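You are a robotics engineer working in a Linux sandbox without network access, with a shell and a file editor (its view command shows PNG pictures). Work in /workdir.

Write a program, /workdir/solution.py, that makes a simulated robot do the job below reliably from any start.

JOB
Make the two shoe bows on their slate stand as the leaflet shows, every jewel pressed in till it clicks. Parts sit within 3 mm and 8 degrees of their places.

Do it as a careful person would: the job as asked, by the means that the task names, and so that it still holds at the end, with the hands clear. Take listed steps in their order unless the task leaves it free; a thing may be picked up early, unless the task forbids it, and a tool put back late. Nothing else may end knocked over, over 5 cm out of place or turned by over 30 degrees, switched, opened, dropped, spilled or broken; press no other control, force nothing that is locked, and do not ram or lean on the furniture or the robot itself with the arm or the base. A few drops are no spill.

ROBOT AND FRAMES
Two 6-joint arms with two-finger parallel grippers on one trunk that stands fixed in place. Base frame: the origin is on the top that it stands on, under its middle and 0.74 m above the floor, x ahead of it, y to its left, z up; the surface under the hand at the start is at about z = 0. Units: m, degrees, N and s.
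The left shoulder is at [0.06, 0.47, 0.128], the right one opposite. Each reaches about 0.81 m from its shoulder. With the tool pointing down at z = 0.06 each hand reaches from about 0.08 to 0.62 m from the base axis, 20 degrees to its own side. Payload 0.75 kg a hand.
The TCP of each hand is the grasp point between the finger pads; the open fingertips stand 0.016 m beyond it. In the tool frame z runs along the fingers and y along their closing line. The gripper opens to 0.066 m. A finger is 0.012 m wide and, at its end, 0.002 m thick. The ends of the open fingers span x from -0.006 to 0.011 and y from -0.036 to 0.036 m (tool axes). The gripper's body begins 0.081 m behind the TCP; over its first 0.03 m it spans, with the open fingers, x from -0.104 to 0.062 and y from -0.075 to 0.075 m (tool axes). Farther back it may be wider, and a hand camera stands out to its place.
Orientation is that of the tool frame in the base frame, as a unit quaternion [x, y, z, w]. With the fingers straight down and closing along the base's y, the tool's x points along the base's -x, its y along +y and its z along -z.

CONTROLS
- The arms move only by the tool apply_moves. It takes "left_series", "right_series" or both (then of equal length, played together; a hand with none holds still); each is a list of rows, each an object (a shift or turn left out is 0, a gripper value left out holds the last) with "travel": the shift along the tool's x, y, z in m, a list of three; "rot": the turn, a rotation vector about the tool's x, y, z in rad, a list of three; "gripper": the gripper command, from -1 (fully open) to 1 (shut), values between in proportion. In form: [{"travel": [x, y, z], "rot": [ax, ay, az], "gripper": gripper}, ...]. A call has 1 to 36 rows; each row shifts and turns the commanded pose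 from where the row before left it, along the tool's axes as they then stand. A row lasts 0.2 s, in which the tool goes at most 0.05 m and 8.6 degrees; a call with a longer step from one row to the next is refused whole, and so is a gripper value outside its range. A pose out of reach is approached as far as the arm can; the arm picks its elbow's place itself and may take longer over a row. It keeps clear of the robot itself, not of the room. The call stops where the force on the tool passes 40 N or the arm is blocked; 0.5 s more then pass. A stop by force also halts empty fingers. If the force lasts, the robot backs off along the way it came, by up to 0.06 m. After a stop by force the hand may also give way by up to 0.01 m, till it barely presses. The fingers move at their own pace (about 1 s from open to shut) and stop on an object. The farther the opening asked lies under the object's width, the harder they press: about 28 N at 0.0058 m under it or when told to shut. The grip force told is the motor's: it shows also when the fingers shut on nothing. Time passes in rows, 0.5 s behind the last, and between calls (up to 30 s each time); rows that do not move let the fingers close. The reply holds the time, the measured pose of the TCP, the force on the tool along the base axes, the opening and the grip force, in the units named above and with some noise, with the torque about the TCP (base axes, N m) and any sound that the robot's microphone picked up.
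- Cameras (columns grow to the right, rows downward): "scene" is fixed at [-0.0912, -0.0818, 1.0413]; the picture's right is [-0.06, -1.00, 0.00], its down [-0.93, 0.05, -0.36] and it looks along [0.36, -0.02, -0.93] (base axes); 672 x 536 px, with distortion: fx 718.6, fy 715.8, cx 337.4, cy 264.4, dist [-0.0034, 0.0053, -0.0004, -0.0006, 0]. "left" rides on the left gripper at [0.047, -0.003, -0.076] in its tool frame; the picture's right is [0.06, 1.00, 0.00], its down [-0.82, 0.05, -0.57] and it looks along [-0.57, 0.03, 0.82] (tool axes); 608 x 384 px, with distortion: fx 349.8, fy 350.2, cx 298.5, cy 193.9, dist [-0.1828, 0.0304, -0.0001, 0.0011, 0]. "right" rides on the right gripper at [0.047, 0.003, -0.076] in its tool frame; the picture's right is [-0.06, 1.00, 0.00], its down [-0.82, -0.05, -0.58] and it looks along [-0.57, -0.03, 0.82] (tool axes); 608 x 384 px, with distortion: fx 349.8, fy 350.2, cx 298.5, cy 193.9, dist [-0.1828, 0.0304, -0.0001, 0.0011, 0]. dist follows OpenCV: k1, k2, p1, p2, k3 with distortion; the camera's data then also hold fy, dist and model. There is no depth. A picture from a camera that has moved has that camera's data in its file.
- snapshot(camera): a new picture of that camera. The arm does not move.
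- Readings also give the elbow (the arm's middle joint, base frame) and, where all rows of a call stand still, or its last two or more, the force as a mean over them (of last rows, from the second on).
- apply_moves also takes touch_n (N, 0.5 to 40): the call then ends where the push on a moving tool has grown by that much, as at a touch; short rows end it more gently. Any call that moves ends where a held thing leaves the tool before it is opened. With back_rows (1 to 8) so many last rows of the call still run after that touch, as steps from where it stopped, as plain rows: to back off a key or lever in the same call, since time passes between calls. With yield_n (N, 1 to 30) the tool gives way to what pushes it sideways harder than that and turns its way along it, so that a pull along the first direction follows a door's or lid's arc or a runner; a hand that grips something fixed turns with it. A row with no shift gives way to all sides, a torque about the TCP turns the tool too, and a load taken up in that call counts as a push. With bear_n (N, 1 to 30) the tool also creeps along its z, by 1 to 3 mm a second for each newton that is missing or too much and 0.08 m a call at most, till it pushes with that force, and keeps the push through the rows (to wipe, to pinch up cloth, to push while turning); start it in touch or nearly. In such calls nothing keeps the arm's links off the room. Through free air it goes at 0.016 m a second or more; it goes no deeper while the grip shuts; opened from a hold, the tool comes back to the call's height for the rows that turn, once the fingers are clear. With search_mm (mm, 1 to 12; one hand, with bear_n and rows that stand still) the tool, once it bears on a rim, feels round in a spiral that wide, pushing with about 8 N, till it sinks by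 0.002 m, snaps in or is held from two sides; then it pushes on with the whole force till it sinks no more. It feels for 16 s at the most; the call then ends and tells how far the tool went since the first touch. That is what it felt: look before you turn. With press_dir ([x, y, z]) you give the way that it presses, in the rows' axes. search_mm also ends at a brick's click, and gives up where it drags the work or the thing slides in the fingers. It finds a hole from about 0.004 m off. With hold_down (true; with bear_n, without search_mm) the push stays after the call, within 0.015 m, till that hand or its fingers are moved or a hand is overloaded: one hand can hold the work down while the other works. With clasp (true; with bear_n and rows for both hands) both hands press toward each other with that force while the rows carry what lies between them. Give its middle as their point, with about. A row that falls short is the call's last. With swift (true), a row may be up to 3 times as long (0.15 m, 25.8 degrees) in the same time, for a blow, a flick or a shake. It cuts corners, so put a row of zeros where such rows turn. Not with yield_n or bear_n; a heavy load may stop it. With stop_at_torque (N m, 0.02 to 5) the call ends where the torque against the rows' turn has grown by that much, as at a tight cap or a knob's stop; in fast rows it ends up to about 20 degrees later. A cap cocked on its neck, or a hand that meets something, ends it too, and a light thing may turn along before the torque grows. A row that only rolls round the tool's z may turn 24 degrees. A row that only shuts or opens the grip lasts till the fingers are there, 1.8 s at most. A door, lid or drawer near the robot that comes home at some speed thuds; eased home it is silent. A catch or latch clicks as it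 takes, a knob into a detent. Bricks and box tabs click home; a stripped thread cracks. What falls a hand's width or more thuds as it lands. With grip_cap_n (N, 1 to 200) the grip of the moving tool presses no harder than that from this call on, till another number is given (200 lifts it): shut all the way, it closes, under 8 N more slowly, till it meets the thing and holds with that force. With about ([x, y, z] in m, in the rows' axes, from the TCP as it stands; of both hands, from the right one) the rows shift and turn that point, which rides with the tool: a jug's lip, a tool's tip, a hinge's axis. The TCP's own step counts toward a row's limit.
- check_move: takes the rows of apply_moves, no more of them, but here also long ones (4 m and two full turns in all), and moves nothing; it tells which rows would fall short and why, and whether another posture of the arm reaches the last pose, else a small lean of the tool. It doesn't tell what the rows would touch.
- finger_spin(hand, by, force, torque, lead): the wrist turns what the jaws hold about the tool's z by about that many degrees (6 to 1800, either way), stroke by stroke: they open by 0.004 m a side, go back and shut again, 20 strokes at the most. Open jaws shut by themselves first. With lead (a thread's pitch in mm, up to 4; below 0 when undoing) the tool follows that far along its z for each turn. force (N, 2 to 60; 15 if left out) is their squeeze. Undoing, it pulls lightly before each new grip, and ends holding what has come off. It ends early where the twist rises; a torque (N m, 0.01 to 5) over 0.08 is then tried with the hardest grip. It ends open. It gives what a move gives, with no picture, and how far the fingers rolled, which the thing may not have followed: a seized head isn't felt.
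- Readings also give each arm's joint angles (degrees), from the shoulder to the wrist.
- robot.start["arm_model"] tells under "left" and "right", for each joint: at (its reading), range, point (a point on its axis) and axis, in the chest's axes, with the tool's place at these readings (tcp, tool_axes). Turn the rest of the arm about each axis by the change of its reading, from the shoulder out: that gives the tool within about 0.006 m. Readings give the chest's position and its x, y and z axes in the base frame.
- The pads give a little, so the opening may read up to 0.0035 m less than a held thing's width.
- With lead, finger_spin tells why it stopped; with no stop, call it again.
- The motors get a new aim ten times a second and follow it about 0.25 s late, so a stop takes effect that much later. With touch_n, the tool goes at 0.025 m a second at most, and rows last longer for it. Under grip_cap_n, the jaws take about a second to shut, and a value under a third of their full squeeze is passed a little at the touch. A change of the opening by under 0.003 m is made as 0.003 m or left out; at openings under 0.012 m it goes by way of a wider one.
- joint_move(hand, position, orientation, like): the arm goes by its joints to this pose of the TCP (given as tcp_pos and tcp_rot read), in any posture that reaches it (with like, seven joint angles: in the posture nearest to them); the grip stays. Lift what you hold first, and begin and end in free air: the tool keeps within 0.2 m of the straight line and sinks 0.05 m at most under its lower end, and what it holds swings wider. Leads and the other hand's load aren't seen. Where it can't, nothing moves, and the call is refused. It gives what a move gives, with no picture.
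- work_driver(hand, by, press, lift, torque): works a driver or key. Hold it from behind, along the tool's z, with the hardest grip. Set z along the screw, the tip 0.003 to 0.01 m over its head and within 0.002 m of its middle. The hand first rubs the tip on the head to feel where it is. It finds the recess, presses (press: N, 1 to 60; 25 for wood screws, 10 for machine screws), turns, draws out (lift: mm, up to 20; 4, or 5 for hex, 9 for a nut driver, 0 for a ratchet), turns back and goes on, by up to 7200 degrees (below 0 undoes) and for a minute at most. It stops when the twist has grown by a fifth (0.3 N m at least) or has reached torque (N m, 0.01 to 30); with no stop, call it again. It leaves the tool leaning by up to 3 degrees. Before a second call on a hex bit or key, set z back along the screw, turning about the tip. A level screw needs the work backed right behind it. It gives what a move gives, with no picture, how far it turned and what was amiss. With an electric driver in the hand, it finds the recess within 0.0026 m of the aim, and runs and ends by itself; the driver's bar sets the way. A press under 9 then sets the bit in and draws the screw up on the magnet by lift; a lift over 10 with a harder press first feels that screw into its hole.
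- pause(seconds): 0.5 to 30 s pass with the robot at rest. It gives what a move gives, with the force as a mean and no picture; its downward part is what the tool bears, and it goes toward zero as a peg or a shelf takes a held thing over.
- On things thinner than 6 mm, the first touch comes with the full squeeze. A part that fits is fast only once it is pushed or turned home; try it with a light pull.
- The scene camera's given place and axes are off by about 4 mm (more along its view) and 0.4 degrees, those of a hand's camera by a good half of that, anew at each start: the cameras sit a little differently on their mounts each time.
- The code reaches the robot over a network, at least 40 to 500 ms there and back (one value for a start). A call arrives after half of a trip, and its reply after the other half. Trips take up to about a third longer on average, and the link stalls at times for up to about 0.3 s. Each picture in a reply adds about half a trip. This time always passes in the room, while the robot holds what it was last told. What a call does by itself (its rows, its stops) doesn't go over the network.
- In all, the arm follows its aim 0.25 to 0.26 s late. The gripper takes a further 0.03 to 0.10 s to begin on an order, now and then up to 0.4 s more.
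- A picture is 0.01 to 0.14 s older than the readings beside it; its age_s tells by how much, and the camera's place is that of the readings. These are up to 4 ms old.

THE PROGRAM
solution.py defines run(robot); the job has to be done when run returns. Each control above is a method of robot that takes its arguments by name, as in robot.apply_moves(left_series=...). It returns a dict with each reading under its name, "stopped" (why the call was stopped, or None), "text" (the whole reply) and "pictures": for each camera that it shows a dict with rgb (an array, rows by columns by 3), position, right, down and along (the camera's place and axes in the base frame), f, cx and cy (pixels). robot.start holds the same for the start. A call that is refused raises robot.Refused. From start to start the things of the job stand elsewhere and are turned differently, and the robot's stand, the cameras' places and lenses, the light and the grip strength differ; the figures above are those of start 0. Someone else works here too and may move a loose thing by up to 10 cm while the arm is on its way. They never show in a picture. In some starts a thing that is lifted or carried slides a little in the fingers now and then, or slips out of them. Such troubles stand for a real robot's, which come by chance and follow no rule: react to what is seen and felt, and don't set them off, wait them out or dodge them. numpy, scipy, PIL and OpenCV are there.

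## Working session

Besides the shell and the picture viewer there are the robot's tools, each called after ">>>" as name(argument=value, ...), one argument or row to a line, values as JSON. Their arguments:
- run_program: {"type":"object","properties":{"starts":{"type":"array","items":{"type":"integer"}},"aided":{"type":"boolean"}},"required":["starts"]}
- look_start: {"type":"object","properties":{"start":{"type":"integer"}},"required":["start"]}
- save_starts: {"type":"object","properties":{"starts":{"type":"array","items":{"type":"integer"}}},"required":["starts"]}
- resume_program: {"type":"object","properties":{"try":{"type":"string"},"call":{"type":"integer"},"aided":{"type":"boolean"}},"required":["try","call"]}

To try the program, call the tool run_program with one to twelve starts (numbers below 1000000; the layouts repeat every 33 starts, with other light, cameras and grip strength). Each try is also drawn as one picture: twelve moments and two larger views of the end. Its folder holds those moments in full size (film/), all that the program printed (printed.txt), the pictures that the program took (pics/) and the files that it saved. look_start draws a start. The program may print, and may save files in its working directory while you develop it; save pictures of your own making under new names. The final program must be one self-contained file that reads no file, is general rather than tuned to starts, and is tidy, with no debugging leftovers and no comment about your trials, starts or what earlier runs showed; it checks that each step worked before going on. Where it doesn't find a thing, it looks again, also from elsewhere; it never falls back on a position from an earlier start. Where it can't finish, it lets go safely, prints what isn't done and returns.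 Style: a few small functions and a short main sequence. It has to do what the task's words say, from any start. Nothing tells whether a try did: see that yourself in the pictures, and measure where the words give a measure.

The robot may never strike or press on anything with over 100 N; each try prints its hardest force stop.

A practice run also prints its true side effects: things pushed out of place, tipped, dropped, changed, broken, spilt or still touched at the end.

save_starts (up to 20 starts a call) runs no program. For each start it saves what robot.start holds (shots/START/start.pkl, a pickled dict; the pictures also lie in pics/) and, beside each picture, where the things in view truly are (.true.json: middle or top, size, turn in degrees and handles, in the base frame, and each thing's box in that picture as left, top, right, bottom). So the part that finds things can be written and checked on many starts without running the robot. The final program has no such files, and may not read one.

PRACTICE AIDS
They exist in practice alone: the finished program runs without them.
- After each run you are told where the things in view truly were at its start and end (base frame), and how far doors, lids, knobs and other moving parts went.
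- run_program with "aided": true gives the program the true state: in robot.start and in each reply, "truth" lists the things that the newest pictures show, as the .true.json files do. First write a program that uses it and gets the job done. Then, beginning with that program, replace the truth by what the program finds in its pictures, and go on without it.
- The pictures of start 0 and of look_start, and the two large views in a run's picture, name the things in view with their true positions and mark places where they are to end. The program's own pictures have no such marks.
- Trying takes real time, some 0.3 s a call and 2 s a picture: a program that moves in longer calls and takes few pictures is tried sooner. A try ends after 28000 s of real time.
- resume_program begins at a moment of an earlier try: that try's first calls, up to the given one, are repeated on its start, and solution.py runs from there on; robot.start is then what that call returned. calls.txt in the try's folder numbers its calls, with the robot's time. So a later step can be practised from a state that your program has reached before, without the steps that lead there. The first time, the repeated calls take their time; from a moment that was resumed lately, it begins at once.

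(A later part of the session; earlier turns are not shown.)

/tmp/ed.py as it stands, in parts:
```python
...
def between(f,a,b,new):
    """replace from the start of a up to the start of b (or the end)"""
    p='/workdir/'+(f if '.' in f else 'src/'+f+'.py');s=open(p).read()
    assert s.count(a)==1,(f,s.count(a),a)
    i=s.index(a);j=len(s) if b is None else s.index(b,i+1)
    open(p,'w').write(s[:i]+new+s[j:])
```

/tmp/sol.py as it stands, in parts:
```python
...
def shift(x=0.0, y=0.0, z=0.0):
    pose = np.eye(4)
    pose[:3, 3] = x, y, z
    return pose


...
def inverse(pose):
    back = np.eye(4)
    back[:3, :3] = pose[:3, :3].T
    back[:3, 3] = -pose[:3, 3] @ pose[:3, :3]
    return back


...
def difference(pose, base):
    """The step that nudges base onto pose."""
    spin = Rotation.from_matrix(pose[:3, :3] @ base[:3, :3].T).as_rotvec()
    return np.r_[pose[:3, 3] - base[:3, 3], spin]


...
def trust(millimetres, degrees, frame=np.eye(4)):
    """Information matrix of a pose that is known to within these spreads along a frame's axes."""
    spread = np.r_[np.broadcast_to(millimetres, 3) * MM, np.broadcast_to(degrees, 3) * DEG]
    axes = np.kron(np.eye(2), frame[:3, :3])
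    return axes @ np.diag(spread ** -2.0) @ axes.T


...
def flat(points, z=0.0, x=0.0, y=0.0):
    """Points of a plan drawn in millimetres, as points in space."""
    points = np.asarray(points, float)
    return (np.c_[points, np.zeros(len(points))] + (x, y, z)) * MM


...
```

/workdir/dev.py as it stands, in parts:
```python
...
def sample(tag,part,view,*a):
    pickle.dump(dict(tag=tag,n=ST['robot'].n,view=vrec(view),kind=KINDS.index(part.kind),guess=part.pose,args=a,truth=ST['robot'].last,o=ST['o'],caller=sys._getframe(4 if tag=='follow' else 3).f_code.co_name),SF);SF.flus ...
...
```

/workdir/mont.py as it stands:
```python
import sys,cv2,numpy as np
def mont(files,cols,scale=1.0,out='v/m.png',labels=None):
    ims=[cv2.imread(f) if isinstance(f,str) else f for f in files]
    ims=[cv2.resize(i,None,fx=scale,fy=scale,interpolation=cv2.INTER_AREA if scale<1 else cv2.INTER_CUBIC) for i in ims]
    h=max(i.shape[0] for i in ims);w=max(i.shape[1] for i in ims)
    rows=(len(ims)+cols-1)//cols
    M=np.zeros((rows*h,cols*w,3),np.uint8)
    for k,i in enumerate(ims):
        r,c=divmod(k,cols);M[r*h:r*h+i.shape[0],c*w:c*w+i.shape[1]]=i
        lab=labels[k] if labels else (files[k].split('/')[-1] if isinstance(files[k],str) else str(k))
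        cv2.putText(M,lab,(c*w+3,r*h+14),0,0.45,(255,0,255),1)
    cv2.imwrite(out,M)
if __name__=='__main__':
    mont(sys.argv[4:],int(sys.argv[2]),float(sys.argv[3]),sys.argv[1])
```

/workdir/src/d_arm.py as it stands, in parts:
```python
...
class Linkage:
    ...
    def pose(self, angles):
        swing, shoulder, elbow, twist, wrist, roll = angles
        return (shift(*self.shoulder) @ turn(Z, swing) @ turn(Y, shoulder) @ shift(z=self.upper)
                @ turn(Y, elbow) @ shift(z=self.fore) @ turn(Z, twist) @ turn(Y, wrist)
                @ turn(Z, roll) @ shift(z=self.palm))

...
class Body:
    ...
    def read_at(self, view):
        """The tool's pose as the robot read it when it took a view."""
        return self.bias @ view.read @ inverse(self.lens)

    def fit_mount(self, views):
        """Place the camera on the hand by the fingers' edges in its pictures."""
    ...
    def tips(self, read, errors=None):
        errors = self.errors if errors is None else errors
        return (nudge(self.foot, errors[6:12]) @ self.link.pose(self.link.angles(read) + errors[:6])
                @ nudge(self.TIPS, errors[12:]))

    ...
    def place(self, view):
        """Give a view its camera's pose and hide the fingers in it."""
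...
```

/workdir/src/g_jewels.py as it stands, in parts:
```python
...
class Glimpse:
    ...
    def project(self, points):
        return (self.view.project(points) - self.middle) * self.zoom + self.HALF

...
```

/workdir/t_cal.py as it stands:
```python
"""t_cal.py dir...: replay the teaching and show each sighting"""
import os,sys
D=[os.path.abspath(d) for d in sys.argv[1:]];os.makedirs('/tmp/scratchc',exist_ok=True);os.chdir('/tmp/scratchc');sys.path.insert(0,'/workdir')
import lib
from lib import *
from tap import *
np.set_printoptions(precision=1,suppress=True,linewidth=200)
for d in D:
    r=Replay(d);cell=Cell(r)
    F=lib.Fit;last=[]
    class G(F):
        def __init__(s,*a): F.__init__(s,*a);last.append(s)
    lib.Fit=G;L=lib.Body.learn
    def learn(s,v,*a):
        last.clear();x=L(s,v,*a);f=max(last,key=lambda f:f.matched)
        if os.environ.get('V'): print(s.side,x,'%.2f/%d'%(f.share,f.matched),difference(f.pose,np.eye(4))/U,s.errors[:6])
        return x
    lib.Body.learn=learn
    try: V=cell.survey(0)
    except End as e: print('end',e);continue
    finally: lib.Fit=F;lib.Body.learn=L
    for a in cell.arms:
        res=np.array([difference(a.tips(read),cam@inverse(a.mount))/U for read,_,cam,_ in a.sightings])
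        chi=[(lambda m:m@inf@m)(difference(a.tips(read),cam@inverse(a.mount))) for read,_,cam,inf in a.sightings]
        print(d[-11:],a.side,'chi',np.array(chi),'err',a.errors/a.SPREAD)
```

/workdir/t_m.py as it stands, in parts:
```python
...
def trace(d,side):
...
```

```bash
cd /workdir; cat src/m_job.py src/z_main.py main_dev.py dev.py build.sh lib.py tap.py
```

```text
# -------------------------------------------------------------------- the job

ATTEMPTS = 14


def next_pair(cell, step):
    """The part and place to deal with next in a step, pairing them from right to left."""
    pairs = []
    for kind in KINDS:
        loose = sorted((part for part in cell.parts if part.kind is kind and not part.place),
                       key=lambda part: part.middle[1])
        places = [place for place in step if place.kind is kind and not cell.part_at(place)]
        for part, place in product(loose, places):
            if part.lies_at(cell.goal(place)):
                return part, place
        pairs += zip(loose, places)
    if not pairs:
        raise Trouble(f"a {next(place for place in step if not cell.part_at(place)).kind.name} is not to be seen")
    side = cell.active.sign
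    return min(pairs, key=lambda pair: (pair[0].middle[2] < SLATE_TOP * MM, tilt(pair[0].pose) > 25,
                                        -side * pair[0].middle[1]))


def open_step(cell, steps):
    """The first step that is not done. Jewels near which a pop was heard count as loose."""
    for arm in cell.arms:
        for spot, part in product(arm.pops, cell.parts):
            if isinstance(part.kind, Jewel) and part.gap(spot) < 30 * MM:
                part.place = None
        arm.pops.clear()
    return next((step for step in steps if not all(map(cell.part_at, step))), None)


def assemble(cell, steps):
    for _ in range(30):
        step = open_step(cell, steps)
        if not step:
            return
        bring(cell, *next_pair(cell, step))
    raise Trouble("the jewels keep coming loose")


def put_away(cell, arm):
    """Set the load down on a clear spot."""
    arm.lift(30 * MM)
    part = arm.load
    for spot, yaw in product(clear_spots(cell.arms, part.kind, cell.ground(without=part)), (0, 45, -45, 90, -90)):
        pose = turn(Z, yaw) @ arm.here @ arm.held
        pose = shift(*spot - carry(pose, part.kind.middle)) @ pose
        if arm.strain(pose @ inverse(arm.held)) < 6:
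            return set_down(cell, arm, pose, Arm.OPEN)


def free_hand(cell):
    """Empty the working hand, and lift it clear."""
    arm = cell.active
    if arm.load and arm.width > 8 * MM:
        with suppress(Trouble):
            put_away(cell, arm)
    if arm.load or arm.here[2, 3] < 0.1:
        let_go(arm, min(arm.width + 10 * MM, Arm.OPEN))


def look_round(cell, attempt):
    """Look the whole table over, from other angles each time, and find every part."""
    views = cell.survey((0, 20, -20)[attempt % 3])
    cell.find_slate(views)
    for bow in cell.parts:
        if bow.place and bow.kind in (RED, BLUE):
            for view in nearest_views(views, bow.middle, 2):
                follow_bow(cell, bow, view, bow.kind.middle)
    cell.take_stock(views)


def bow_angle(cell, bow):
    """Look how many degrees a bow stands askew on its post."""
    spot = bow.middle
    for view in cell.look(cell.nearer_arm(spot), spot, 0.09, 0, -10):
        if follow_slate(cell, view, bow.place.spot) and follow_bow(cell, bow, view, bow.kind.middle):
            return heading((inverse(cell.goal(bow.place)) @ bow.pose)[:, 0])
    raise Trouble(f"the {bow.kind.name} does not show on its post")


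def straighten(cell, bow, angle):
    """Turn a bow back by an angle, by shutting the fingers round an outer jewel from one side."""
    outer = [part.place for part in cell.parts if part.kind is YELLOW and part.place.carrier is bow.place]
    place = max(outer, key=lambda place: abs(place.spot[1]))
    arm = hover(cell, cell.goal(place)[:3, 3])
    follow_place(cell, place, arm.picture())
    tips = arm.here
    tips[:3, 3] = carry(bow.pose @ turn(Z, -angle - math.copysign(0.6, angle)), place.offset + 8 * MM * Z)
    arm.grip(40 * MM)
    lower(arm, tips, 14 * MM, 0.6 * MM)
    arm.grip(0)
    let_go(arm, 34 * MM)


def square_up(cell, bow):
    for _ in range(3):
        angle = bow_angle(cell, bow)
        if abs(angle) < 1.6:
            return
        straighten(cell, bow, angle)
def do_job(cell, steps, attempt):
    free_hand(cell)
    look_round(cell, attempt)
    assemble(cell, steps)
    for place in steps[1]:
        square_up(cell, cell.part_at(place))
        assemble(cell, steps)


def run(robot):
    cell, steps = Cell(robot), leaflet_steps()
    for attempt in range(ATTEMPTS):
        try:
            do_job(cell, steps, attempt)
            print("Both bows stand on the slate, and every jewel has clicked home.")
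            break
        except Trouble as trouble:
            print(f"Trouble: {trouble}.")
    else:
        left = [place.kind.name for step in steps for place in step if not cell.part_at(place)]
        print(f"Not done: {', '.join(left) or 'setting the bows square'}.")
    with suppress(Trouble):
        free_hand(cell)
    with suppress(Trouble):
        cell.rest(cell.active)
import sys; sys.path.insert(0,'/workdir')
from dev import *
run=harness(lib.run)
"""Development harness: logging wrappers round the final code."""
import lib,functools,traceback,pickle,os,time
from lib import *
from tap import Tap
out=open('log.txt','w',1);ST={'robot':None,'o':None,'cell':None}
def P(*a): print('%3d'%ST['robot'].n,*a,file=out)
def fmt(pose): return '[%.1f %.1f %.1f y%.1f t%.1f]'%(*pose[:3,3]/MM,heading(pose[:,0]),tilt(pose))
def truth(spot,word=''):
    T=ST['robot'].last or []
    for t in T+list(getattr(ST['robot'],'seen',{}).values()):
        if 'slate' in t['name'] and ST['o'] is None: ST['o']=np.array([*t['centre'][:2],0])
    T=[t for t in T if word in t['name']]
    if not T or ST['o'] is None: return ''
    t=min(T,key=lambda t:length(t['centre']-ST['o']-spot))
    return 'T%s y%d t%d'%(np.rint((t['centre']-ST['o'])/MM).astype(int),t['yaw'],t['tilt'])
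WORD={TAIL:'tail',RED:'glitter',BLUE:'glitter',KNOT:'knot',GREEN:'round',YELLOW:'round'}
def tr(part): return truth(part.middle,WORD[part.kind])
def wrap(owner,name,after=None,before=None):
    fn=getattr(owner,name)
    @functools.wraps(fn)
    def w(*a,**k):
        t=time.process_time()
        if before: before(*a,**k)
        r=fn(*a,**k);ST['dt']=time.process_time()-t
        if after: after(r,*a,**k)
        return r
    setattr(owner,name,w)
def keep(key): 
    def f(r,*a,**k): ST[key]=r if r is not None else a[0]
    return f
wrap(lib.Fit,'__init__',keep('fit'));wrap(lib,'polish',keep('pol'))
def q(part): return 'sh%.2f/%d'%(ST['fit'].share,ST['fit'].matched) if isinstance(part.kind,Plate) else 'sc%.2f'%ST['pol'][0]
for nm in ('follow_plate','follow_jewel'): wrap(lib,nm,lambda r,part,*a:P('    follow',part.kind.name,r if isinstance(part.kind,Plate) else r>.6,q(part),'d',difference(part.pose,ST['was'])/U,fmt(part.pose),tr(part)),lambda part,*a:ST.update(was=part.pose))
wrap(lib,'follow_place',lambda r,cell,place,view:P('    place',fmt(cell.goal(place)),'' if place.carrier else 'sh%.2f/%d'%(ST['fit'].share,ST['fit'].matched),'MISS',((cell.active.load.pose[:3,3]-cell.goal(place)[:3,3])/MM) if cell.active.load else ''))
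wrap(lib.Arm,'swoop',lambda r,arm,goal,*a,**k:P('      swoop',difference(arm.here,goal)/U,'el%.0f'%arm.link.angles(arm.read)[2]))
wrap(lib.Arm,'sink',lambda r,arm,d,**k:P('      sink %.1f'%(d/MM),arm.here[:3,3]/MM,'F',arm.force))
wrap(lib.Arm,'grip',lambda r,arm,w:P('      grip %.1f -> %.1f'%(w/MM,arm.width/MM),arm.here[:3,3]/MM,'F',arm.force))
wrap(lib.Arm,'picture',lambda r,arm:ST.update(pics=ST.get('pics',0)+1) or P('      pic',ST['pics']))
wrap(lib,'next_move',lambda m,cell,part,goal:P('MOVE',part.kind.name,fmt(part.pose),m.arm.side,'final' if m.final else 'stage',fmt(m.end),'lean %.0f -> %.0f'%(180-tilt(part.pose@turn(Z,m.start)@m.grip),180-tilt(m.end@m.grip)),'grip',m.grip[:3,3]/MM,'%.1fs'%ST['dt']))
wrap(lib.Cell,'way',lambda r,cell,arm,goal,g:arm.load and P('  carry at %.0f'%(min(e[2,3] for e in r)/MM),'max %.0f'%(max(e[2,3] for e in r)/MM)))
wrap(lib,'pick',lambda r,cell,part,m:P('  picked; tips in part',inverse(m.arm.held)[:3,3]/MM))
def tb(cell,place):
    T=[t for t in ST['robot'].last or [] if 'slate' in t['name']]
    return (truth(place.carrier.spot,'glitter') if place.carrier else '')+(' slate %s y%d'%(((np.array(T[0]['centre'])-ST['o'])[:2]/MM).round(),T[0]['yaw']) if T and ST['o'] is not None else '')
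def after_snap(r,cell,arm,place):
    P('  snap_in',r,'snaps',arm.snaps,'entered %.1f'%(entered(cell,arm,place)/MM))
    if r and arm.snaps and ST.get('bias'):
        h=arm.held;eye,crown=(arm.here@arm.mount)[:3,3],carry(arm.here@h,13*MM*Z)
        arm.held=inverse(arm.here)@shift(*(eye-crown)/(eye-crown)[2]*(entered(cell,arm,place)-place.entry))@arm.here@h
        try:
            v=look_at_work(cell,arm,place);P('  BIAS',place.kind.name,level(v.tips)[:3,:3].T@(arm.load.pose[:3,3]-cell.goal(place)[:3,3])/MM,tr(arm.load),tb(cell,place))
        except Trouble: pass
wrap(lib,'thread',lambda r,c,a,p:P('  thread',r,'entered %.1f'%(entered(c,a,p)/MM)));wrap(lib,'snap_in',after_snap);wrap(lib,'press_from_above',lambda r,a,p:P('  TOPPRESS',a.snaps))
wrap(lib.Arm,'press',lambda r,a,*k:P('     press',k[0],'peak',ST['peak'],'->',a.here[:3,3]/MM,a.force,'snaps',a.snaps),lambda *a:ST.update(peak=np.zeros(3)))
wrap(lib.Arm,'note',lambda r,a,x:ST.update(peak=max(ST.get('peak',Z*0),a.force,key=lambda f:f[2])))
wrap(lib.Arm,'touch',lambda r,a,d:P('     touch: moved',(a.here-ST['t0'])[:3,3]/MM,a.force),lambda a,d:ST.update(t0=a.here))
wrap(lib.Arm,'lift',lambda r,a,d:P('     lift: moved',(a.here-ST['t0'])[:3,3]/MM),lambda a,d:ST.update(t0=a.here))
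wrap(lib,'rest_on_top',before=lambda c,a,p:P('     REST dz %.1f'%(entered(c,a,p)/MM)))
wrap(lib,'follow_crown',lambda r,part,v:P('    crown',r,'d',level(v.tips)[:3,:3].T@(part.pose-ST['was'])[:3,3]/MM,fmt(part.pose),tr(part)),lambda part,*a:ST.update(was=part.pose))
wrap(lib,'follow_post',lambda r,c,b,v:P('    post',r,b.post/MM,'sh%.2f'%ST['fit'].share))
wrap(lib,'bow_angle',lambda r,c,b:P('ANGLE',b.kind.name,'%.1f'%r,tr(b)))
wrap(lib.Cell,'find_slate',lambda r,c,v:P('SLATE',fmt(c.slate)))
wrap(lib,'seat',lambda r,cell,arm,place,m:P('DONE',place.kind.name,tr(cell.part_at(place)),tb(cell,place)) or dump(cell))
wrap(lib,'find_jewel',lambda r,kinds,views,spot,g,tipped:tipped and P('   tipped?',spot/MM,'%.2f'%r[0],r[1].kind.name,fmt(r[1].pose),tr(r[1])))
wrap(lib.Cell,'take_stock',lambda r,cell,v:P('STOCK %.0fs'%ST['dt'],'missing',[k.name for k in cell.missing()],*['\n      %s %s'%(p.kind.name,fmt(p.pose)) for p in cell.parts if not p.place]) or dump(cell))
wrap(lib.Body,'learn',lambda r,*a:r or P('learn failed'))
wrap(lib.Trouble,'__init__',lambda r,s,*a:P('TROUBLE',*a))
def dump(cell):
    S=dict(n=ST['robot'].n,o=ST['o'],slate=cell.slate,active=cell.arms.index(cell.active),arms=[{k:v for k,v in a.__dict__.items() if k not in('robot','link','load','sightings','paper')} for a in cell.arms],
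      parts=[(KINDS.index(p.kind),p.pose,p.post,None if not p.place else tuple(p.place.spot)+(KINDS.index(p.kind),)) for p in cell.parts])
    pickle.dump(S,open('state_%d.pkl'%S['n'],'wb'))
def restore(cell,steps,file):
    S=pickle.load(open(file,'rb'));cell.slate=S['slate'];cell.active=cell.arms[S['active']];ST['o']=S['o']
    for a,d in zip(cell.arms,S['arms']): a.__dict__.update(d);a.taught=True
    for k,pose,post,pl in S['parts']:
        p=Part(KINDS[k],pose);p.post=post;cell.parts.append(p)
        if pl: p.place=[x for s in steps for x in s if x.kind is p.kind and length(x.spot-pl[:3])<1e-3][0];p.place.clicked=True
SF=open('samples.pkl','wb')
def vrec(v): return dict(pic=v.number,pose=v.pose,tips=v.tips,tint=v.tint,width=v.width,free=np.packbits(v.free>0),meta=v.meta)
def sample(tag,part,view,*a):
    pickle.dump(dict(tag=tag,n=ST['robot'].n,view=vrec(view),kind=KINDS.index(part.kind),guess=part.pose,args=a,truth=ST['robot'].last,o=ST['o'],caller=sys._getframe(4 if tag=='follow' else 3).f_code.co_name),SF);SF.flush()
for nm in ('follow_plate','follow_jewel'): wrap(lib,nm,before=lambda part,view,*a:sample('follow',part,view,*a))
wrap(lib,'follow_crown',before=lambda part,view:sample('crown',part,view))
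def psample(cell,place,view):
    pickle.dump(dict(tag='place',n=ST['robot'].n,view=vrec(view),kind=KINDS.index(place.kind),guess=cell.goal(place),slate=cell.slate,spot=place.spot,carrier=bool(place.carrier),parts=[(KINDS.index(p.kind),p.pose) for p in cell.parts],load=cell.active.load.pose if cell.active.load else None,truth=ST['robot'].last,o=ST['o'],caller='place'),SF);SF.flush()
wrap(lib,'follow_place',before=psample)
def numbered(r,v,picture,width): v.meta={k:x for k,x in picture.items() if k!='rgb'};v.number=ST.get('pics',0)+1
wrap(lib.View,'__init__',numbered)
wrap(lib,'confirm',lambda r,cell,arm,part,place:P('  confirm',r,tr(part)) or r and dump(cell))
wrap(lib,'hover',lambda r,cell,spot:P('HOVER',r.side,fmt(r.here)))
wrap(lib,'find_plate',lambda r,kind,*a:r and P('   plate',kind.name,fmt(r.pose),tr(r)))
wrap(lib,'strange_spots',lambda r,*a:P('   strange',*[(s/MM).round().astype(int) for s in r]))
wrap(lib.Arm,'note',lambda r,a,x:x.get('heard') and x['heard']!='snap' and P('HEARD',x['heard']))
def stock_dump(cell,views):
    dump(cell);pickle.dump(dict(views=[vrec(v) for v in views],truth=list(ST['robot'].seen.values()),drop=ST.get('drop')),open('views_%d.pkl'%ST['robot'].n,'wb'))
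    os.rename('state_%d.pkl'%ST['robot'].n,'before_%d.pkl'%ST['robot'].n)
wrap(lib.Cell,'take_stock',before=stock_dump)
wrap(lib.Cell,'survey',before=lambda *a:ST['robot'].seen.clear())
def help_find(r,cell,views):
    """practice only: where the search failed, say so and try the true spot"""
    truth(Z)
    if not ST.get('help') or ST['o'] is None: return
    for t in list(ST['robot'].seen.values()):
        spot=t['centre']-ST['o']
        if ('round' in t['name'] or 'knot' in t['name']) and cell.missing() and not any(length(p.middle-spot)<.008 for p in cell.parts):
            P('MISSED',t['name'],spot/MM,t['tilt']);cell.find_tipped(views,[spot]);dump(cell)
wrap(lib.Cell,'take_stock',help_find)
def inject(chance,kinds,most=99,seed=None):
    """practice only: drop the load at a random moment"""
    rng=np.random.default_rng(seed);send=lib.Arm.send;ST['left']=most
    def arm_it(r,cell,part,m):
        ST['fuse']=None
        if part.kind in kinds and ST['left']>0 and rng.random()<chance: ST['fuse']=int(rng.integers(5,55))
    wrap(lib,'pick',arm_it)
    def faulty(arm,aims,width=None,**k):
        if not arm.load or ST.get('fuse') is None or width is not None: return send(arm,aims,width,**k)
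        if len(aims)<=ST['fuse']:
            ST['fuse']-=len(aims)+2;ST['fuse']=max(ST['fuse'],0);return send(arm,aims,width,**k)
        n,ST['fuse']=ST['fuse'],None;ST['left']-=1
        if n: send(arm,aims[:n],give=.2)
        part,arm.load=arm.load,None
        send(arm,aims[n:n+3],min(arm.width+.014,.066),give=.2);ST['drop']=KINDS.index(part.kind)
        P('DROP',part.kind.name,'hand',fmt(arm.here));raise Trouble('dropped on purpose')
    lib.Arm.send=faulty
def harness(main):
    def run(robot):
        ST['robot']=robot=Tap(robot);t=time.time()
        try: main(robot)
        except Exception: P('CRASH',traceback.format_exc())
        P('END real %.0fs cpu %.0fs'%(time.time()-t,time.process_time()))
    return run
#!/bin/bash
# concatenates src into one file
python3 - "$1" <<'P'
import glob,sys
head=open('/workdir/src/head.txt').read()
open(sys.argv[1] or '/workdir/solution.py','w').write(head+'\n\n\n'.join(open(f).read().strip('\n') for f in sorted(glob.glob('/workdir/src/[a-z]_*.py')))+'\n')
P
import glob,pickle,os,sys,time,json
for _f in sorted(glob.glob('/workdir/src/[a-z]_*.py')): exec(compile(open(_f).read(),_f,'exec'))
np.set_printoptions(suppress=True,precision=2,linewidth=200)
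U=np.r_[[MM]*3,[DEG]*3]
def start_of(s): return pickle.load(open(f'/workdir/shots/{s}/start.pkl','rb'))
"""Development only: record calls for offline replay."""
import pickle,glob,os,copy
import numpy as np
def strip(r):
    r=dict(r)
    if r.get('pictures'): r['pictures']={c:{k:v for k,v in p.items() if k!='rgb'} for c,p in r['pictures'].items()}
    return r
class Tap:
    def __init__(s,robot):
        s._r=robot;s.start=robot.start;s.Refused=robot.Refused;s.f=open('tap.pkl','wb');s.n=0;s.seen={};s.last=None
        pickle.dump(robot.start,s.f);s.f.flush();s.last=robot.start.get('truth')
    def __getattr__(s,name):
        fn=getattr(s._r,name)
        def call(**kw):
            try: r=fn(**kw)
            except s.Refused as e:
                pickle.dump((name,kw,str(e)),s.f);s.f.flush();raise
            s.n+=1;pickle.dump((name,kw,strip(r)),s.f);s.f.flush()
            if r.get('truth'):
                s.last=r['truth']
                if r.get('pictures'):
                    for t in r['truth']: s.seen[t['name'],tuple(np.round(np.array(t['centre'])*1000).astype(int))]=dict(t,centre=np.array(t['centre']))
            return r
        return call
def read(d):
    import cv2
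    f=open(d+'/tap.pkl','rb');st=pickle.load(f);L=[]
    while True:
        try: L.append(pickle.load(f))
        except Exception: break
    fs=sorted([f for f in glob.glob(d+'/pics/*.png') if not os.path.basename(f).startswith('000_')],key=lambda f:int(os.path.basename(f).split('_')[0]))
    k=0
    for name,kw,r in L:
        if isinstance(r,dict) and r.get('pictures'):
            for c,p in r['pictures'].items():
                if k<len(fs): p['file']=fs[k];k+=1
    return st,L
def withrgb(p):
    import cv2
    return dict(p,rgb=cv2.imread(p['file'])[...,::-1].copy())
class End(BaseException): pass
class Replay:
    class Refused(Exception): pass
    def __init__(s,d): s.start,s.L=read(d);s.n=0;s.last=s.start.get('truth');s.file=None
    def __getattr__(s,name):
        def call(**kw):
            if s.n>=len(s.L): raise End('log over')
            n,k,r=s.L[s.n]
            if n!=name or (name=='snapshot' and k!=kw) or (name=='apply_moves' and set(k)!=set(kw)): raise End(f'call {s.n}: {name} {list(kw)} but log has {n} {list(k)}')
            s.n+=1
            if isinstance(r,str): raise s.Refused(r)
            if r.get('truth'): s.last=r['truth']
            if r.get('pictures'):
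                s.file=list(r['pictures'].values())[0]['file'];r=dict(r,pictures={c:withrgb(p) for c,p in r['pictures'].items()})
            return r
        return call
```

```bash
cd /workdir; ls runs | tr '\n' ' '; cat t_cal2.py; time V=1 python3 t_cal.py runs/023_start27
```

```text
002_start1 004_start0 005_start0 006_start0 006_start1 006_start6 007_start0 007_start1 008_start0 009_start0 009_start6 010_start0 011_start0 012_start5 012_start9 013_start14 013_start22 013_start3 014_start10 014_start15 014_start18 014_start20 014_start23 014_start26 014_start27 014_start28 014_start4 014_start6 014_start7 014_start8 015_start0 015_start1 015_start9 016_start0 016_start1 016_start2 017_start0 017_start1 017_start5 017_start9 018_start9 019_start0 019_start1 019_start10 019_start13 019_start2 019_start3 019_start4 019_start5 020_start11 020_start12 020_start2 020_start9 021_start11 021_start17 022_start14 022_start15 022_start16 022_start18 022_start20 022_start6 022_start7 022_start8 023_start18 023_start19 023_start22 023_start23 023_start26 023_start27 023_start28 023_start7 import os,sys
d=os.path.abspath(sys.argv[1]);os.chdir('/tmp/scratchc');sys.path.insert(0,'/workdir')
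import lib
from lib import *
from tap import *
from mont import mont
r=Replay(d);cell=Cell(r);ims=[];L=lib.Body.learn
def learn(s,v,*a):
    x=L(s,v,*a);im=v.rgb[...,::-1].copy();w=lib.copy(v)
    if x: w.pose=s.sightings[-1][2]
    for tone,pts,*_ in stage_outline(w.pose[:3,3],w):
        for p in w.project(pts): cv2.circle(im,tuple(np.int32(p.clip(-99,9999))),1,(255,0,255),-1)
    ims.append(im);return x
lib.Body.learn=learn
cell.survey(0)
mont(ims[:2]+ims[2:4],2,.9,'/workdir/v/m.png',['']*4)
right True 0.70/156 [ 0.2 13.7 -0.5  0.5  0.3  2.4] [-0.3 -0.1  0.1 -0.4  0.3  0.5]
right True 0.98/86 [ 0.3 21.   1.7  0.1 -0.1  0.1] [-1.9  0.8 -0.8 -0.9  0.9 -7.1]
right False 0.21/14 [12.  -3.3  0.3 -0.3 -0.4 -0.1] [-1.9  0.8 -0.8 -0.9  0.9 -7.1]
right True 0.46/45 [-18.6  31.6  -1.3   1.6   1.3  -0.5] [-0.1  1.5 -0.  -2.5 -3.6 -2.1]
right True 0.73/80 [ 0.1  2.9  2.1  0.8 -0.  -1.4] [ 0.1  0.5 -0.1 -2.8 -2.7 -1.6]
right True 0.89/115 [-4.9  2.5  1.9  0.4 -0.3  0.4] [-0.4  1.3 -1.  -1.9 -1.6 -1.3]
right True 0.92/89 [ 5.9  4.9 -0.8  0.4 -1.5  0.3] [ 0.   1.4 -1.1 -1.3 -1.5 -1.2]
right True 0.92/197 [-3.3  3.1  3.3 -0.4 -1.3  0.3] [-0.4  0.4 -1.  -1.  -0.6 -1.1]
right True 0.69/34 [ 3.  -0.7 -1.6 -0.4 -0.2  0. ] [-0.2  0.6 -0.4 -1.1 -1.  -0.9]
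right True 0.89/32 [-6.1 -3.4 -2.7 -0.5  0.3  0.7] [-0.2 -0.2 -0.7 -1.  -0.1  0.2]
left True 0.99/208 [ 4.4 32.6  1.3 -0.6  1.  -2.2] [ 0.   0.3 -0.1  1.1 -0.3 -0.9]
left True 1.00/90 [-2.3  3.   0.5 -0.1  0.1 -0.1] [-0.2  0.5 -0.4  1.  -0.1 -2.1]
left True 0.94/60 [ 0.4  0.5 -0.   0.   0.1  0. ] [-0.2  0.4 -0.2  0.9 -0.2 -2.1]
left True 0.90/80 [ 0.3 -0.6  1.5 -0.1 -0.   0.1] [-0.2  0.2 -0.1  1.  -0.2 -2.2]
left True 1.00/112 [ 0.6  0.6 -1.7  0.1  0.1  0.1] [-0.2  0.3 -0.2  1.  -0.2 -2.2]
left True 0.99/133 [-0.1 -0.   0.2 -0.   0.1  0.1] [-0.2  0.3 -0.2  1.  -0.1 -2.2]
left True 1.00/99 [-0.3 -0.4  0.2 -0.1  0.   0. ] [-0.2  0.2 -0.2  1.  -0.1 -2.2]
left True 0.95/217 [-0.3 -0.6  0.2 -0.2 -0.1  0. ] [-0.2  0.2 -0.2  1.1 -0.1 -2.2]
left True 1.00/45 [-0.4 -0.1  0.5 -0.   0.   0. ] [-0.2  0.2 -0.3  1.1 -0.  -2.2]
left False 0.87/27 [ 0.  -0.1  0.2 -0.   0.   0.1] [-0.2  0.2 -0.3  1.1 -0.  -2.2]
023_start27 right chi [256.   11.4 719.8 135.1   3.9  30.9  43.5  47.9  32.4] err [-0.  -0.1 -0.2 -0.3  0.   0.1 -0.2 -0.5 -0.9 -1.6  0.5 -0.3 -1.4 -1.5 -1.7 -2.   1.7  0. ]
023_start27 left chi [1.6 0.9 0.5 0.4 2.7 0.5 0.3 1.  0.9] err [-0.1  0.1 -0.1  0.4 -0.  -0.7 -0.2 -0.7 -0.   0.3 -0.  -0.   0.  -0.   0.8  0.7  0.5 -0.1]
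real	0m4.491s
user	0m4.510s
sys	0m0.113s
```

```bash
cd /workdir; V=1 python3 t_cal.py runs/019_* runs/02* > /tmp/cal_all.txt 2>&1; grep -c . /tmp/cal_all.txt; grep -E "chi|end" /tmp/cal_all.txt | sed 's/err.*//' ; echo; grep -E "^(left|right)" /tmp/cal_all.txt | awk '{split($3,a,"/"); if (a[1]<0.88) print}' | cut -c1-70
```

```text
262
/019_start0 right chi [3.6 1.3 1.6 2.8 4.6 0.3 1.3 1.8 1.  0.2] 
/019_start0 left chi [2.8 2.8 3.3 8.2 7.3 2.9 0.4 1.5 1.2] 
/019_start1 right chi [1.4 4.6 1.  1.9 4.3 0.5 1.  0.9 2.3 0.2] 
/019_start1 left chi [1.8 7.5 0.3 7.  4.8 0.9 2.5 1.7 4.3] 
019_start10 right chi [1.  1.5 2.9 2.7 3.  0.1 0.9 1.4 4.5 0.2] 
019_start10 left chi [26.5  2.8  0.8  2.1  8.5  0.8  2.6  1.7  1.5] 
019_start13 right chi [1.9 2.  1.5 3.1 3.  1.  1.2 1.  2.8 1.1] 
019_start13 left chi [6.  1.3 1.4 2.  3.9 1.1 5.1 2.1 1.3] 
/019_start2 right chi [3.8 0.5 0.6 5.2 6.  0.9 1.5 1.7 2. ] 
/019_start2 left chi [12.4  0.5  0.6  1.   3.5  0.5  1.5  3.1  1.3] 
/019_start3 right chi [2.4 3.  0.4 4.1 3.9 1.1 0.7 1.1 3.8 0.4] 
/019_start3 left chi [1.2 2.1 1.2 6.  6.2 1.5 2.5 4.5 5.6] 
end call 23: joint_move ['hand', 'position', 'orientation'] but log has snapshot ['camera']
/019_start5 right chi [5.2 0.6 1.9 8.2 1.5 0.5 0.8 1.5 1.1 0.2] 
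/019_start5 left chi [4.8 0.8 0.9 0.5 5.9 0.6 1.7 2.9 0.2] 
020_start11 right chi [2.2 0.6 0.8 2.7 5.2 0.6 0.8 1.2 1.3 0.2] 
020_start11 left chi [4.3 0.6 0.7 3.1 4.5 1.  0.8 1.8 0.5] 
020_start12 right chi [1.  1.4 0.6 1.7 3.8 0.7 1.3 0.8 1.6] 
020_start12 left chi [2.3 0.7 0.6 2.1 3.2 1.2 0.4 1.5 1. ] 
/020_start2 right chi [4.7 1.5 0.7 5.8 6.4 1.2 1.7 1.  0.2] 
/020_start2 left chi [9.4 0.4 0.5 0.9 3.6 1.4 2.3 4.1 0.6] 
/020_start9 right chi [6.2 1.2 1.7 2.9 4.6 0.8 1.2 1.2 1.5 0.1] 
/020_start9 left chi [0.8 0.6 1.  2.2 2.5 0.8 0.  2.3 0.1] 

left True 0.83/75 [-0.1 -1.2  1.  -0.1  0.3 -0.1] [-0.4  0.1 -0.7  4.9
left False 0.84/27 [ 0.6 -0.3  0.5 -0.1  0.   0.1] [-0.3  0.3 -0.4  4.
right True 0.75/41 [ 0.6 -0.1 -0.7  0.1 -0.   0.1] [-0.2  0.2  0.   0.
left True 0.85/79 [ 0.8  0.1  0.6 -0.1  0.2  0.3] [ 0.6 -0.6 -1.  -5. 
left True 0.68/34 [ 1.  -0.2 -0.7 -0.1 -0.   0. ] [ 0.5 -0.5 -0.2 -5.1
left False 0.76/25 [ 0.5 -0.4  0.3 -0.1  0.   0.1] [ 0.5 -0.5 -0.2 -5.
right True 0.70/38 [ 0.7  0.  -1.  -0.  -0.  -0. ] [-0.  -0.1 -0.   0.
left True 0.83/161 [19.8 13.2  1.9  0.6 -4.6  1.2] [ 0.4 -0.4  0.2 -4.
right True 0.79/42 [ 0.4 -0.1 -0.7  0.1 -0.   0.2] [-0.1  0.1 -0.5  1.
left True 0.86/79 [ 1.3  1.8 -0.6  0.3  0.2  0.3] [-0.2  0.  -0.   2.7
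left False 0.82/27 [ 0.6 -0.1  0.5 -0.  -0.   0. ] [-0.2  0.1 -0.1  2.
right True 0.82/80 [ 0.8 -0.1  1.8  0.2  0.2 -0.2] [-0.2 -0.4  0.9  1.
right False 0.82/28 [-0.1  0.2 -0.2  0.  -0.   0.1] [-0.3 -0.5 -0.   1
left True 0.85/76 [ 0.2  1.3 -1.   0.3  0.3 -0. ] [ 0.2  0.2 -0.2 -0.2
left False 0.75/18 [0.  0.3 0.1 0.  0.  0. ] [ 0.2  0.2 -0.2 -0.1  0.5
right True 0.77/40 [ 0.7 -0.1 -0.9  0.1 -0.   0.1] [-0.4 -0.   0.1  2.
left True 0.83/53 [ 0.9  1.3 -1.   0.1  0.   0.1] [ 0.3  0.3  0.2 -0.7
left True 0.77/69 [ 1.4 -0.2  1.3 -0.   0.1  0.3] [ 0.3  0.2 -0.  -0.7
left True 0.87/48 [ 0.8 -0.  -1.2 -0.1 -0.  -0. ] [ 0.3  0.2  0.2 -0.6
left False 0.81/26 [-0.   1.1  0.6  0.1  0.   0.1] [ 0.3  0.2  0.2 -0.
right True 0.73/37 [-0.2  0.1  0.6 -0.   0.  -0. ] [-0.4  0.  -0.3  1.
right False 0.81/26 [ 0.  -0.3  0.1 -0.1 -0.   0. ] [-0.4  0.  -0.3  1
right True 0.82/83 [ 1.2  0.   0.6 -0.   0.2 -0.2] [ 0.1 -0.2  1.1  0.
left True 0.78/149 [-14.2   7.8  -1.5  -0.3   3.1  -5.2] [ 0.3  0.3 -0
left True 0.80/70 [ 0.3 -0.6  1.4 -0.   0.1  0. ] [-0.5  0.1  0.   3.9
left True 0.79/111 [ 1.1  0.2 -0.8  0.2  0.3  0.1] [-0.6  0.2 -0.2  3.
left False 0.83/20 [ 0.1 -0.1  0.1 -0.   0.   0.1] [-0.6  0.2 -0.2  4.
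left True 0.78/139 [-4.   8.1 -5.   0.7  1.2 -1.9] [ 0.1 -0.2 -0.3  0.
left True 0.80/70 [ 0.4 -1.3  1.3 -0.2  0.2  0.1] [-0.3 -0.3 -0.7  1.8
left False 0.82/27 [0.1 0.2 0.2 0.  0.  0. ] [-0.2 -0.5 -0.4  1.7 -0.7
right True 0.75/40 [ 0.6  0.  -0.5  0.  -0.   0. ] [-0.1  0.1  0.4  1.
right False 0.81/25 [-0.1 -0.3  0.  -0.  -0.  -0. ] [-0.1  0.1  0.4  1
left True 0.87/161 [ 3.1 12.8 -4.1  0.8  0.5  1.1] [-0.3 -0.2 -0.3  0.
left True 0.87/47 [-0.1 -0.1  0.6  0.   0.   0. ] [-0.2 -0.3 -0.4  0.8
right True 0.84/83 [ 0.6  0.1  1.3  0.1  0.2 -0.2] [-0.2 -0.4  1.   1.
right True 0.81/44 [-0.1 -0.   0.1  0.1  0.   0.1] [-0.3 -0.4 -0.1  1.
right False 0.80/28 [ 0.1 -0.1  0.1 -0.  -0.   0. ] [-0.3 -0.4 -0.1  1
left True 0.81/44 [ 0.2 -0.1  0.4  0.  -0.   0. ] [ 0.2  0.1 -0.3 -0.1
left False 0.75/18 [-0.1  0.5  0.1  0.1  0.   0. ] [ 0.2  0.1 -0.3 -0.
left False 0.85/29 [-0.   0.1  0.2 -0.   0.   0.1] [-0.3  0.1  0.   1.
```

```bash
cd /workdir; V=1 python3 t_cal.py runs/022* runs/023* > /tmp/cal_all2.txt 2>&1; grep -E "chi|end" /tmp/cal_all2.txt | sed 's/err.*//' ; echo; cat /tmp/cal_all.txt /tmp/cal_all2.txt | grep -E "^(left|right)" | awk '{if ($1!=p) print; p=$1}' | cut -c1-60
```

```text
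022_start14 right chi [2.2 0.9 1.7 2.4 3.2 1.6 1.5 0.9 0.7] 
022_start14 left chi [43.1  2.2  0.2  3.   4.5  0.6  1.1  1.7  0.7  1.9] 
022_start15 right chi [4.1 2.  2.4 5.9 0.2 0.2 1.1 1.7 0.7] 
022_start15 left chi [ 1.3  0.5  3.8  3.6 16.2  0.9  1.5  1.   0.5] 
022_start16 right chi [4.1 1.2 1.7 5.  4.4 1.5 0.5 1.  0.9] 
022_start16 left chi [ 0.9  1.   2.  11.1  6.4  1.6  0.7  3.5  0.1] 
022_start18 right chi [1.2 0.6 0.4 1.5 3.5 0.4 2.5 0.9 2.2] 
022_start18 left chi [2.6 1.4 1.  2.3 6.  1.7 0.8 2.  1.6] 
022_start20 right chi [5.8 3.5 0.9 4.1 3.4 0.3 1.2 2.9 0.5 0.3] 
022_start20 left chi [0.8 2.4 1.6 5.3 8.5 1.6 1.9 2.7 0.6 0.9] 
/022_start6 right chi [2.2 2.8 5.4 4.4 5.3 0.8 1.2 1.5 2.6] 
/022_start6 left chi [1.6 0.4 0.2 2.7 5.8 1.2 1.7 1.6 0.9] 
/022_start7 right chi [1.  1.8 0.2 2.3 4.8 0.2 2.4 1.3 1.9] 
/022_start7 left chi [3.5 0.7 0.3 3.8 4.7 2.  0.3 1.1 1.1] 
/022_start8 right chi [0.7 1.4 0.7 2.8 5.2 0.4 1.6 0.4 0.8] 
/022_start8 left chi [2.4 0.9 0.9 3.  4.9 1.8 1.8 3.  0.7 0.4] 
023_start18 right chi [1.7 0.8 0.2 0.7 3.7 0.3 2.6 0.9 1.9] 
023_start18 left chi [4.2 2.  0.6 2.  6.  0.9 0.3 1.9 1.3] 
023_start19 right chi [2.8 0.8 0.1 2.9 3.4 1.5 0.4 1.6 1.6 0.7] 
023_start19 left chi [70.6  0.8  2.1  3.6  6.6  2.   1.   2.5  0.9] 
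023_start22 right chi [2.6 1.4 0.4 4.2 4.7 0.8 0.4 1.  0.3] 
023_start22 left chi [3.8 0.8 2.5 3.6 0.2 0.7 0.4 1.5 0.6] 
023_start23 right chi [ 4.9  2.1  0.3  2.6 10.1  1.6  0.7  0.8  1.6] 
023_start23 left chi [0.5 0.3 1.  5.  1.7 0.7 0.8 2.2 0.4 0.8] 
023_start26 right chi [0.9 1.  1.6 8.8 1.5 1.  0.6 2.3 1.1 1.3] 
023_start26 left chi [1.2 0.7 0.7 3.  3.2 0.4 0.1 0.8 0.2] 
023_start27 right chi [256.   11.4 719.8 135.1   3.9  30.9  43.5  47.9  32.4] 
023_start27 left chi [1.6 0.9 0.5 0.4 2.7 0.5 0.3 1.  0.9] 
023_start28 right chi [1.1 2.2 4.2 5.  6.1 0.4 0.7 1.8 4.2 0.1] 
023_start28 left chi [3.7 0.9 1.1 2.5 5.  1.5 0.3 1.5 1. ] 
/023_start7 right chi [1.2 1.7 0.5 3.8 5.1 0.6 1.5 1.  3.7] 
/023_start7 left chi [4.3 1.6 0.7 4.4 5.8 1.3 1.7 2.5 0.3] 

right True 0.95/197 [ 1.5  3.2 -2.  -4.  -0.7 -3. ] [ 0.4 -0
left True 0.97/200 [-21.9  37.7  -7.8   0.2   4.9  -0.4] [-0
right True 0.98/224 [ 2.9  1.2  1.7  0.5 -1.1 -1.8] [ 0.1  0
left True 0.88/184 [20.1  3.   1.8  2.5 -5.   1. ] [ 0.4 -0.
right True 1.00/206 [ 3.8  5.5 -0.6 -0.8 -0.6 -1.1] [ 0.1 -0
left True 0.83/161 [19.8 13.2  1.9  0.6 -4.6  1.2] [ 0.4 -0.
right True 0.97/214 [ 3.7 -2.7 -0.6 -0.  -1.4 -2.5] [ 0.3 -0
left True 0.93/178 [ -9.8 -12.   -0.8  -2.2   2.    0.5] [-0
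right True 0.97/222 [ 4.9 -4.6 -0.7 -0.8 -1.1  4.9] [-1.1 -0
left True 0.92/208 [-4.6 -5.5  1.5 -0.8 -0.   2. ] [-0.  -0.
right True 0.98/204 [ 7.3  7.5  0.6 -1.7 -2.8 -2.9] [ 0.1 -0
left True 0.98/204 [-5.   9.   4.  -0.9 -0.7  0.1] [ 0.2  0.
right True 0.93/196 [ 4.   2.5  0.5  0.5 -2.1  3.1] [-0.8  0
left True 0.78/149 [-14.2   7.8  -1.5  -0.3   3.1  -5.2] [ 0
right True 0.98/208 [ 5.2  3.8 -2.  -0.7 -1.3  3.6] [-0.7 -0
left True 0.78/139 [-4.   8.1 -5.   0.7  1.2 -1.9] [ 0.1 -0.
right True 0.98/205 [ 6.8  5.6  1.3 -0.3 -0.9  0.9] [-0.2  0
left True 0.87/161 [ 3.1 12.8 -4.1  0.8  0.5  1.1] [-0.3 -0.
right True 0.97/223 [ 4.4 -4.3 -0.7 -0.8 -1.1  4.9] [-1.1 -0
left True 0.92/207 [-5.3 -5.4  1.5 -0.8 -0.1  1.9] [-0.  -0.
right True 0.93/185 [ 0.5  7.6  1.1  1.4  0.2 -0. ] [ 0.  -0
left True 0.92/194 [1.7 9.6 0.9 1.3 1.6 2.3] [-0.6  0.2 -0.4
right True 0.98/205 [ 2.8  6.1  0.3 -0.  -4.9  0.1] [-0.8 -0
left True 0.91/173 [-18.4   5.9  -8.3   0.3   1.1  -0.9] [ 0
right True 0.72/152 [ 2.2  4.4 -0.3 -1.6 -1.4  1.8] [-0.5 -0
left True 0.90/188 [ 1.3 16.8  2.9  1.3 -0.7 -0.8] [ 0.2  0.
right True 0.91/196 [ 1.4  5.5 -4.1 -1.7  0.5  3.6] [-0.4 -0
left True 0.90/189 [-0.3 17.8 -0.1  0.4  1.5 -1.3] [-0.1  0.
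right True 0.99/207 [ 2.6  5.1 -0.9 -1.9  0.5 -1.3] [ 0.3 -0
left True 0.97/194 [16.1 15.5  6.4  0.4 -4.5  0.2] [ 0.4 -0.
right True 0.92/202 [ 2.4 12.4 -1.3 -1.8 -0.6 -2.3] [ 0.2  0
left True 0.98/206 [-12.9  29.7  -1.1   0.6   0.8   2.9] [-0
right True 0.97/212 [ 4.1 14.7 -6.7 -2.4 -0.8  0.2] [-0.1 -0
left True 0.98/206 [ 4.3 24.9 -0.3  0.4 -1.9 -0.6] [ 0.4 -0.
right True 0.98/206 [ 1.3  7.5 -2.2 -2.  -3.6  2.8] [-1.1 -0
left True 0.97/205 [-8.4 23.5 -1.3  1.3 -0.4  1.9] [ 0.   0.
right True 0.96/206 [ 3.3 10.2 -2.4 -1.  -0.6  1.3] [-0.2 -0
left True 0.88/184 [-0.6  8.7  4.5 -0.7 -0.6 -0.5] [ 0.2  0.
right True 0.99/206 [ 2.2  4.8 -0.9 -2.   0.5 -1.3] [ 0.3 -0
left True 0.99/211 [15.7 15.6  6.1  0.5 -4.5  0.2] [ 0.4 -0.
right True 0.95/203 [ 1.7  2.9  1.5  1.8 -0.9 -0.7] [0.  0. 
left True 0.85/153 [ -3.3 -22.5  -4.9  -1.8  -1.2  -2.5] [ 0
right True 0.87/183 [ 1.4 -2.4  2.   1.4  1.9  4.4] [-0.4  0
left True 0.85/162 [ 31.4 -21.8   6.2   1.3  -6.7  -5.3] [ 1
right True 0.92/185 [-0.5 11.5  2.1  0.9  0.3 -0.6] [ 0.1 -0
left True 0.91/193 [ 1.9  0.3 -2.1 -0.4 -0.8  1.9] [-0.1 -0.
right True 0.90/191 [ 3.7 -2.9  0.6  2.5  1.3 -4.9] [ 1.1 -0
left True 0.90/166 [  8.1 -23.6   1.1  -2.3   0.7   3.9] [-0
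right True 0.70/156 [ 0.2 13.7 -0.5  0.5  0.3  2.4] [-0.3 -0
left True 0.99/208 [ 4.4 32.6  1.3 -0.6  1.  -2.2] [ 0.   0.
right True 0.98/204 [ 7.   5.5 -0.5 -0.8 -0.   1.1] [-0.1 -0
left True 0.89/163 [-5.5  9.1 -4.1 -1.   2.7  1.2] [-0.5 -0.
right True 0.97/205 [ 1.   7.3 -2.4 -2.  -3.6  2.8] [-1.1 -0
left True 0.98/208 [-9.  23.7 -1.5  1.3 -0.4  1.9] [ 0.  -0.
```

```bash
cd /workdir; cp -r src /tmp/src_before_cal; cat ed.py; python3 - <<'E'
from ed import *
between('d_arm.py' if False else 'src/d_arm.py','    def learn(self, view, guess=np.eye(4)):','def read_pose','''    def sight(self, view, guess, starts):
        """Where the camera stood by the stage's outline in a view, if that shows."""
        read = self.read_at(self.place(view))
        slopes = self.slopes(read)
        doubt = slopes @ self.doubt @ slopes.T + np.linalg.inv(trust(1, 0.2))
        widest = np.sqrt(np.trace(doubt[:3, :3])) * view.focal / view.pose[2, 3]
        reaches = [reach for reach in (26, 16) if reach < 5 * widest] + [9, 5, 3]
        fit = max((Fit(stage_outline, [view], shift(*start) @ guess, np.linalg.inv(doubt),
                       reaches, view.tips[:3, 3]) for start in flat(starts)),
                  key=lambda fit: fit.matched)
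        if fit.matched < 30 or fit.share < 0.55:
            return None
        noise = (4 * np.linalg.inv(fit.information + trust(100, 30))
                 + np.linalg.inv(trust(0.15, 0.03)))
        return Sighting(read, slopes, inverse(fit.pose) @ view.pose, np.linalg.inv(noise))

    def learn(self, view, guess=np.eye(4)):
        """Bring the errors and the camera's tint up to date with one more view of the stage."""
        sighting = self.sight(view, guess, self.STARTS[min(len(self.sightings), 3)])
        if sighting:
            self.sightings.append(sighting)
            self.adjust()
            rgb, free = self.place(view).sample(view.project(BARE_PAPER))
            self.paper += list(rgb[free] * view.tint / rgb[free].mean(1, keepdims=True))
            self.tint = np.median(self.paper, 0) if self.paper else self.tint
        return sighting

    def review(self, views):
        """Match all views again with what has been learnt, and say whether they agree."""
        self.fit_mount(views)
        for _ in range(2):
            self.adjust()
            self.sightings = list(filter(None, (self.sight(view, np.eye(4), [(0, 0)])
                                                for view in views)))
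        self.adjust()
        surprises = sorted(self.miss(sighting)[1] for sighting in self.sightings)
        return len(surprises) > 5 and surprises[5] < 15

    def miss(self, sighting):
        """How far off a sighting the fingertips are reckoned, and how unlikely that is."""
        miss = difference(self.tips(sighting.read), sighting.camera @ inverse(self.mount))
        return miss, miss @ sighting.information @ miss

    def adjust(self):
        self.sightings = [each._replace(slopes=self.slopes(each.read)) for each in self.sightings]
        for _ in range(3):
            normal, pull = np.eye(18), self.errors / self.SPREAD
            for sighting in self.sightings:
                miss, surprise = self.miss(sighting)
                weighed = sighting.slopes.T @ sighting.information / math.sqrt(1 + surprise / 25)
                normal += weighed @ sighting.slopes
                pull += weighed @ miss
            self.doubt = np.linalg.inv(normal)
            self.errors = self.errors - self.doubt @ pull * self.SPREAD


''')
E
sed -n 95,125p src/d_arm.py; grep -n "def read_pose" -B6 -A5 src/d_arm.py
```

```text
def sub(f,a,b,n=1):
    p='/workdir/'+(f if '.' in f else 'src/'+f+'.py');s=open(p).read()
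    assert s.count(a)>=1 and (n==0 or s.count(a)==n),(f,s.count(a),a[:60])
    open(p,'w').write(s.replace(a,b))
def between(f,a,b,new):
    """replace from the start of a up to the start of b (or the end)"""
    p='/workdir/'+(f if '.' in f else 'src/'+f+'.py');s=open(p).read()
    assert s.count(a)==1,(f,s.count(a),a)
    i=s.index(a);j=len(s) if b is None else s.index(b,i+1)
    open(p,'w').write(s[:i]+new+s[j:])
            view.pose, view.free = pose, free
        if fit.share > 0.5:
            self.mount = inverse(fit.pose) @ nominal

    def tips(self, read, errors=None):
        errors = self.errors if errors is None else errors
        return (nudge(self.foot, errors[6:12]) @ self.link.pose(self.link.angles(read) + errors[:6])
                @ nudge(self.TIPS, errors[12:]))

    def angles_for(self, tips):
        """The joint readings with which the fingertips stand at a pose."""
        pose = (inverse(nudge(self.foot, self.errors[6:12])) @ tips
                @ inverse(nudge(self.TIPS, self.errors[12:])))
        return self.link.angles(pose, 8 + max(0, self.errors[2])) - self.errors[:6]

    def strain(self, tips):
        """How awkward a pose is for the arm; infinite where it is out of reach."""
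        angles = self.angles_for(tips)
        if np.any((angles < Linkage.LOW) | (angles > Linkage.HIGH)):
            return math.inf
        _, _, elbow, twist, wrist, roll = abs(angles)
        excess = np.array([(45 - elbow) / 10, (elbow - 130) / 12, twist / 60, (30 - wrist) / 10,
                           (wrist - 105) / 10, (roll - 100) / 50]).clip(0)
        return excess @ excess + sum(15 for pose in self.shunned if length((pose - tips)[:3, 3]) < 0.07
                                     and length((pose - tips)[:3, :3]).max() < 0.4)

    def place(self, view):
        """Give a view its camera's pose and hide the fingers in it."""
        view.pose, shade = self.mount, np.zeros_like(view.inside)
        for corners in both_fingers(FINGER_SHADE, view.width):
            cv2.fillPoly(shade, [np.int32(view.project(corners))], 1)
187-                normal += weighed @ sighting.slopes
188-                pull += weighed @ miss
189-            self.doubt = np.linalg.inv(normal)
190-            self.errors = self.errors - self.doubt @ pull * self.SPREAD
191-
192-
193:def read_pose(reading, side):
194-    pose = shift(*reading[side + "_tcp_pos"])
195-    pose[:3, :3] = Rotation.from_quat(reading[side + "_tcp_rot"]).as_matrix()
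196-    return pose
197-
198-
```

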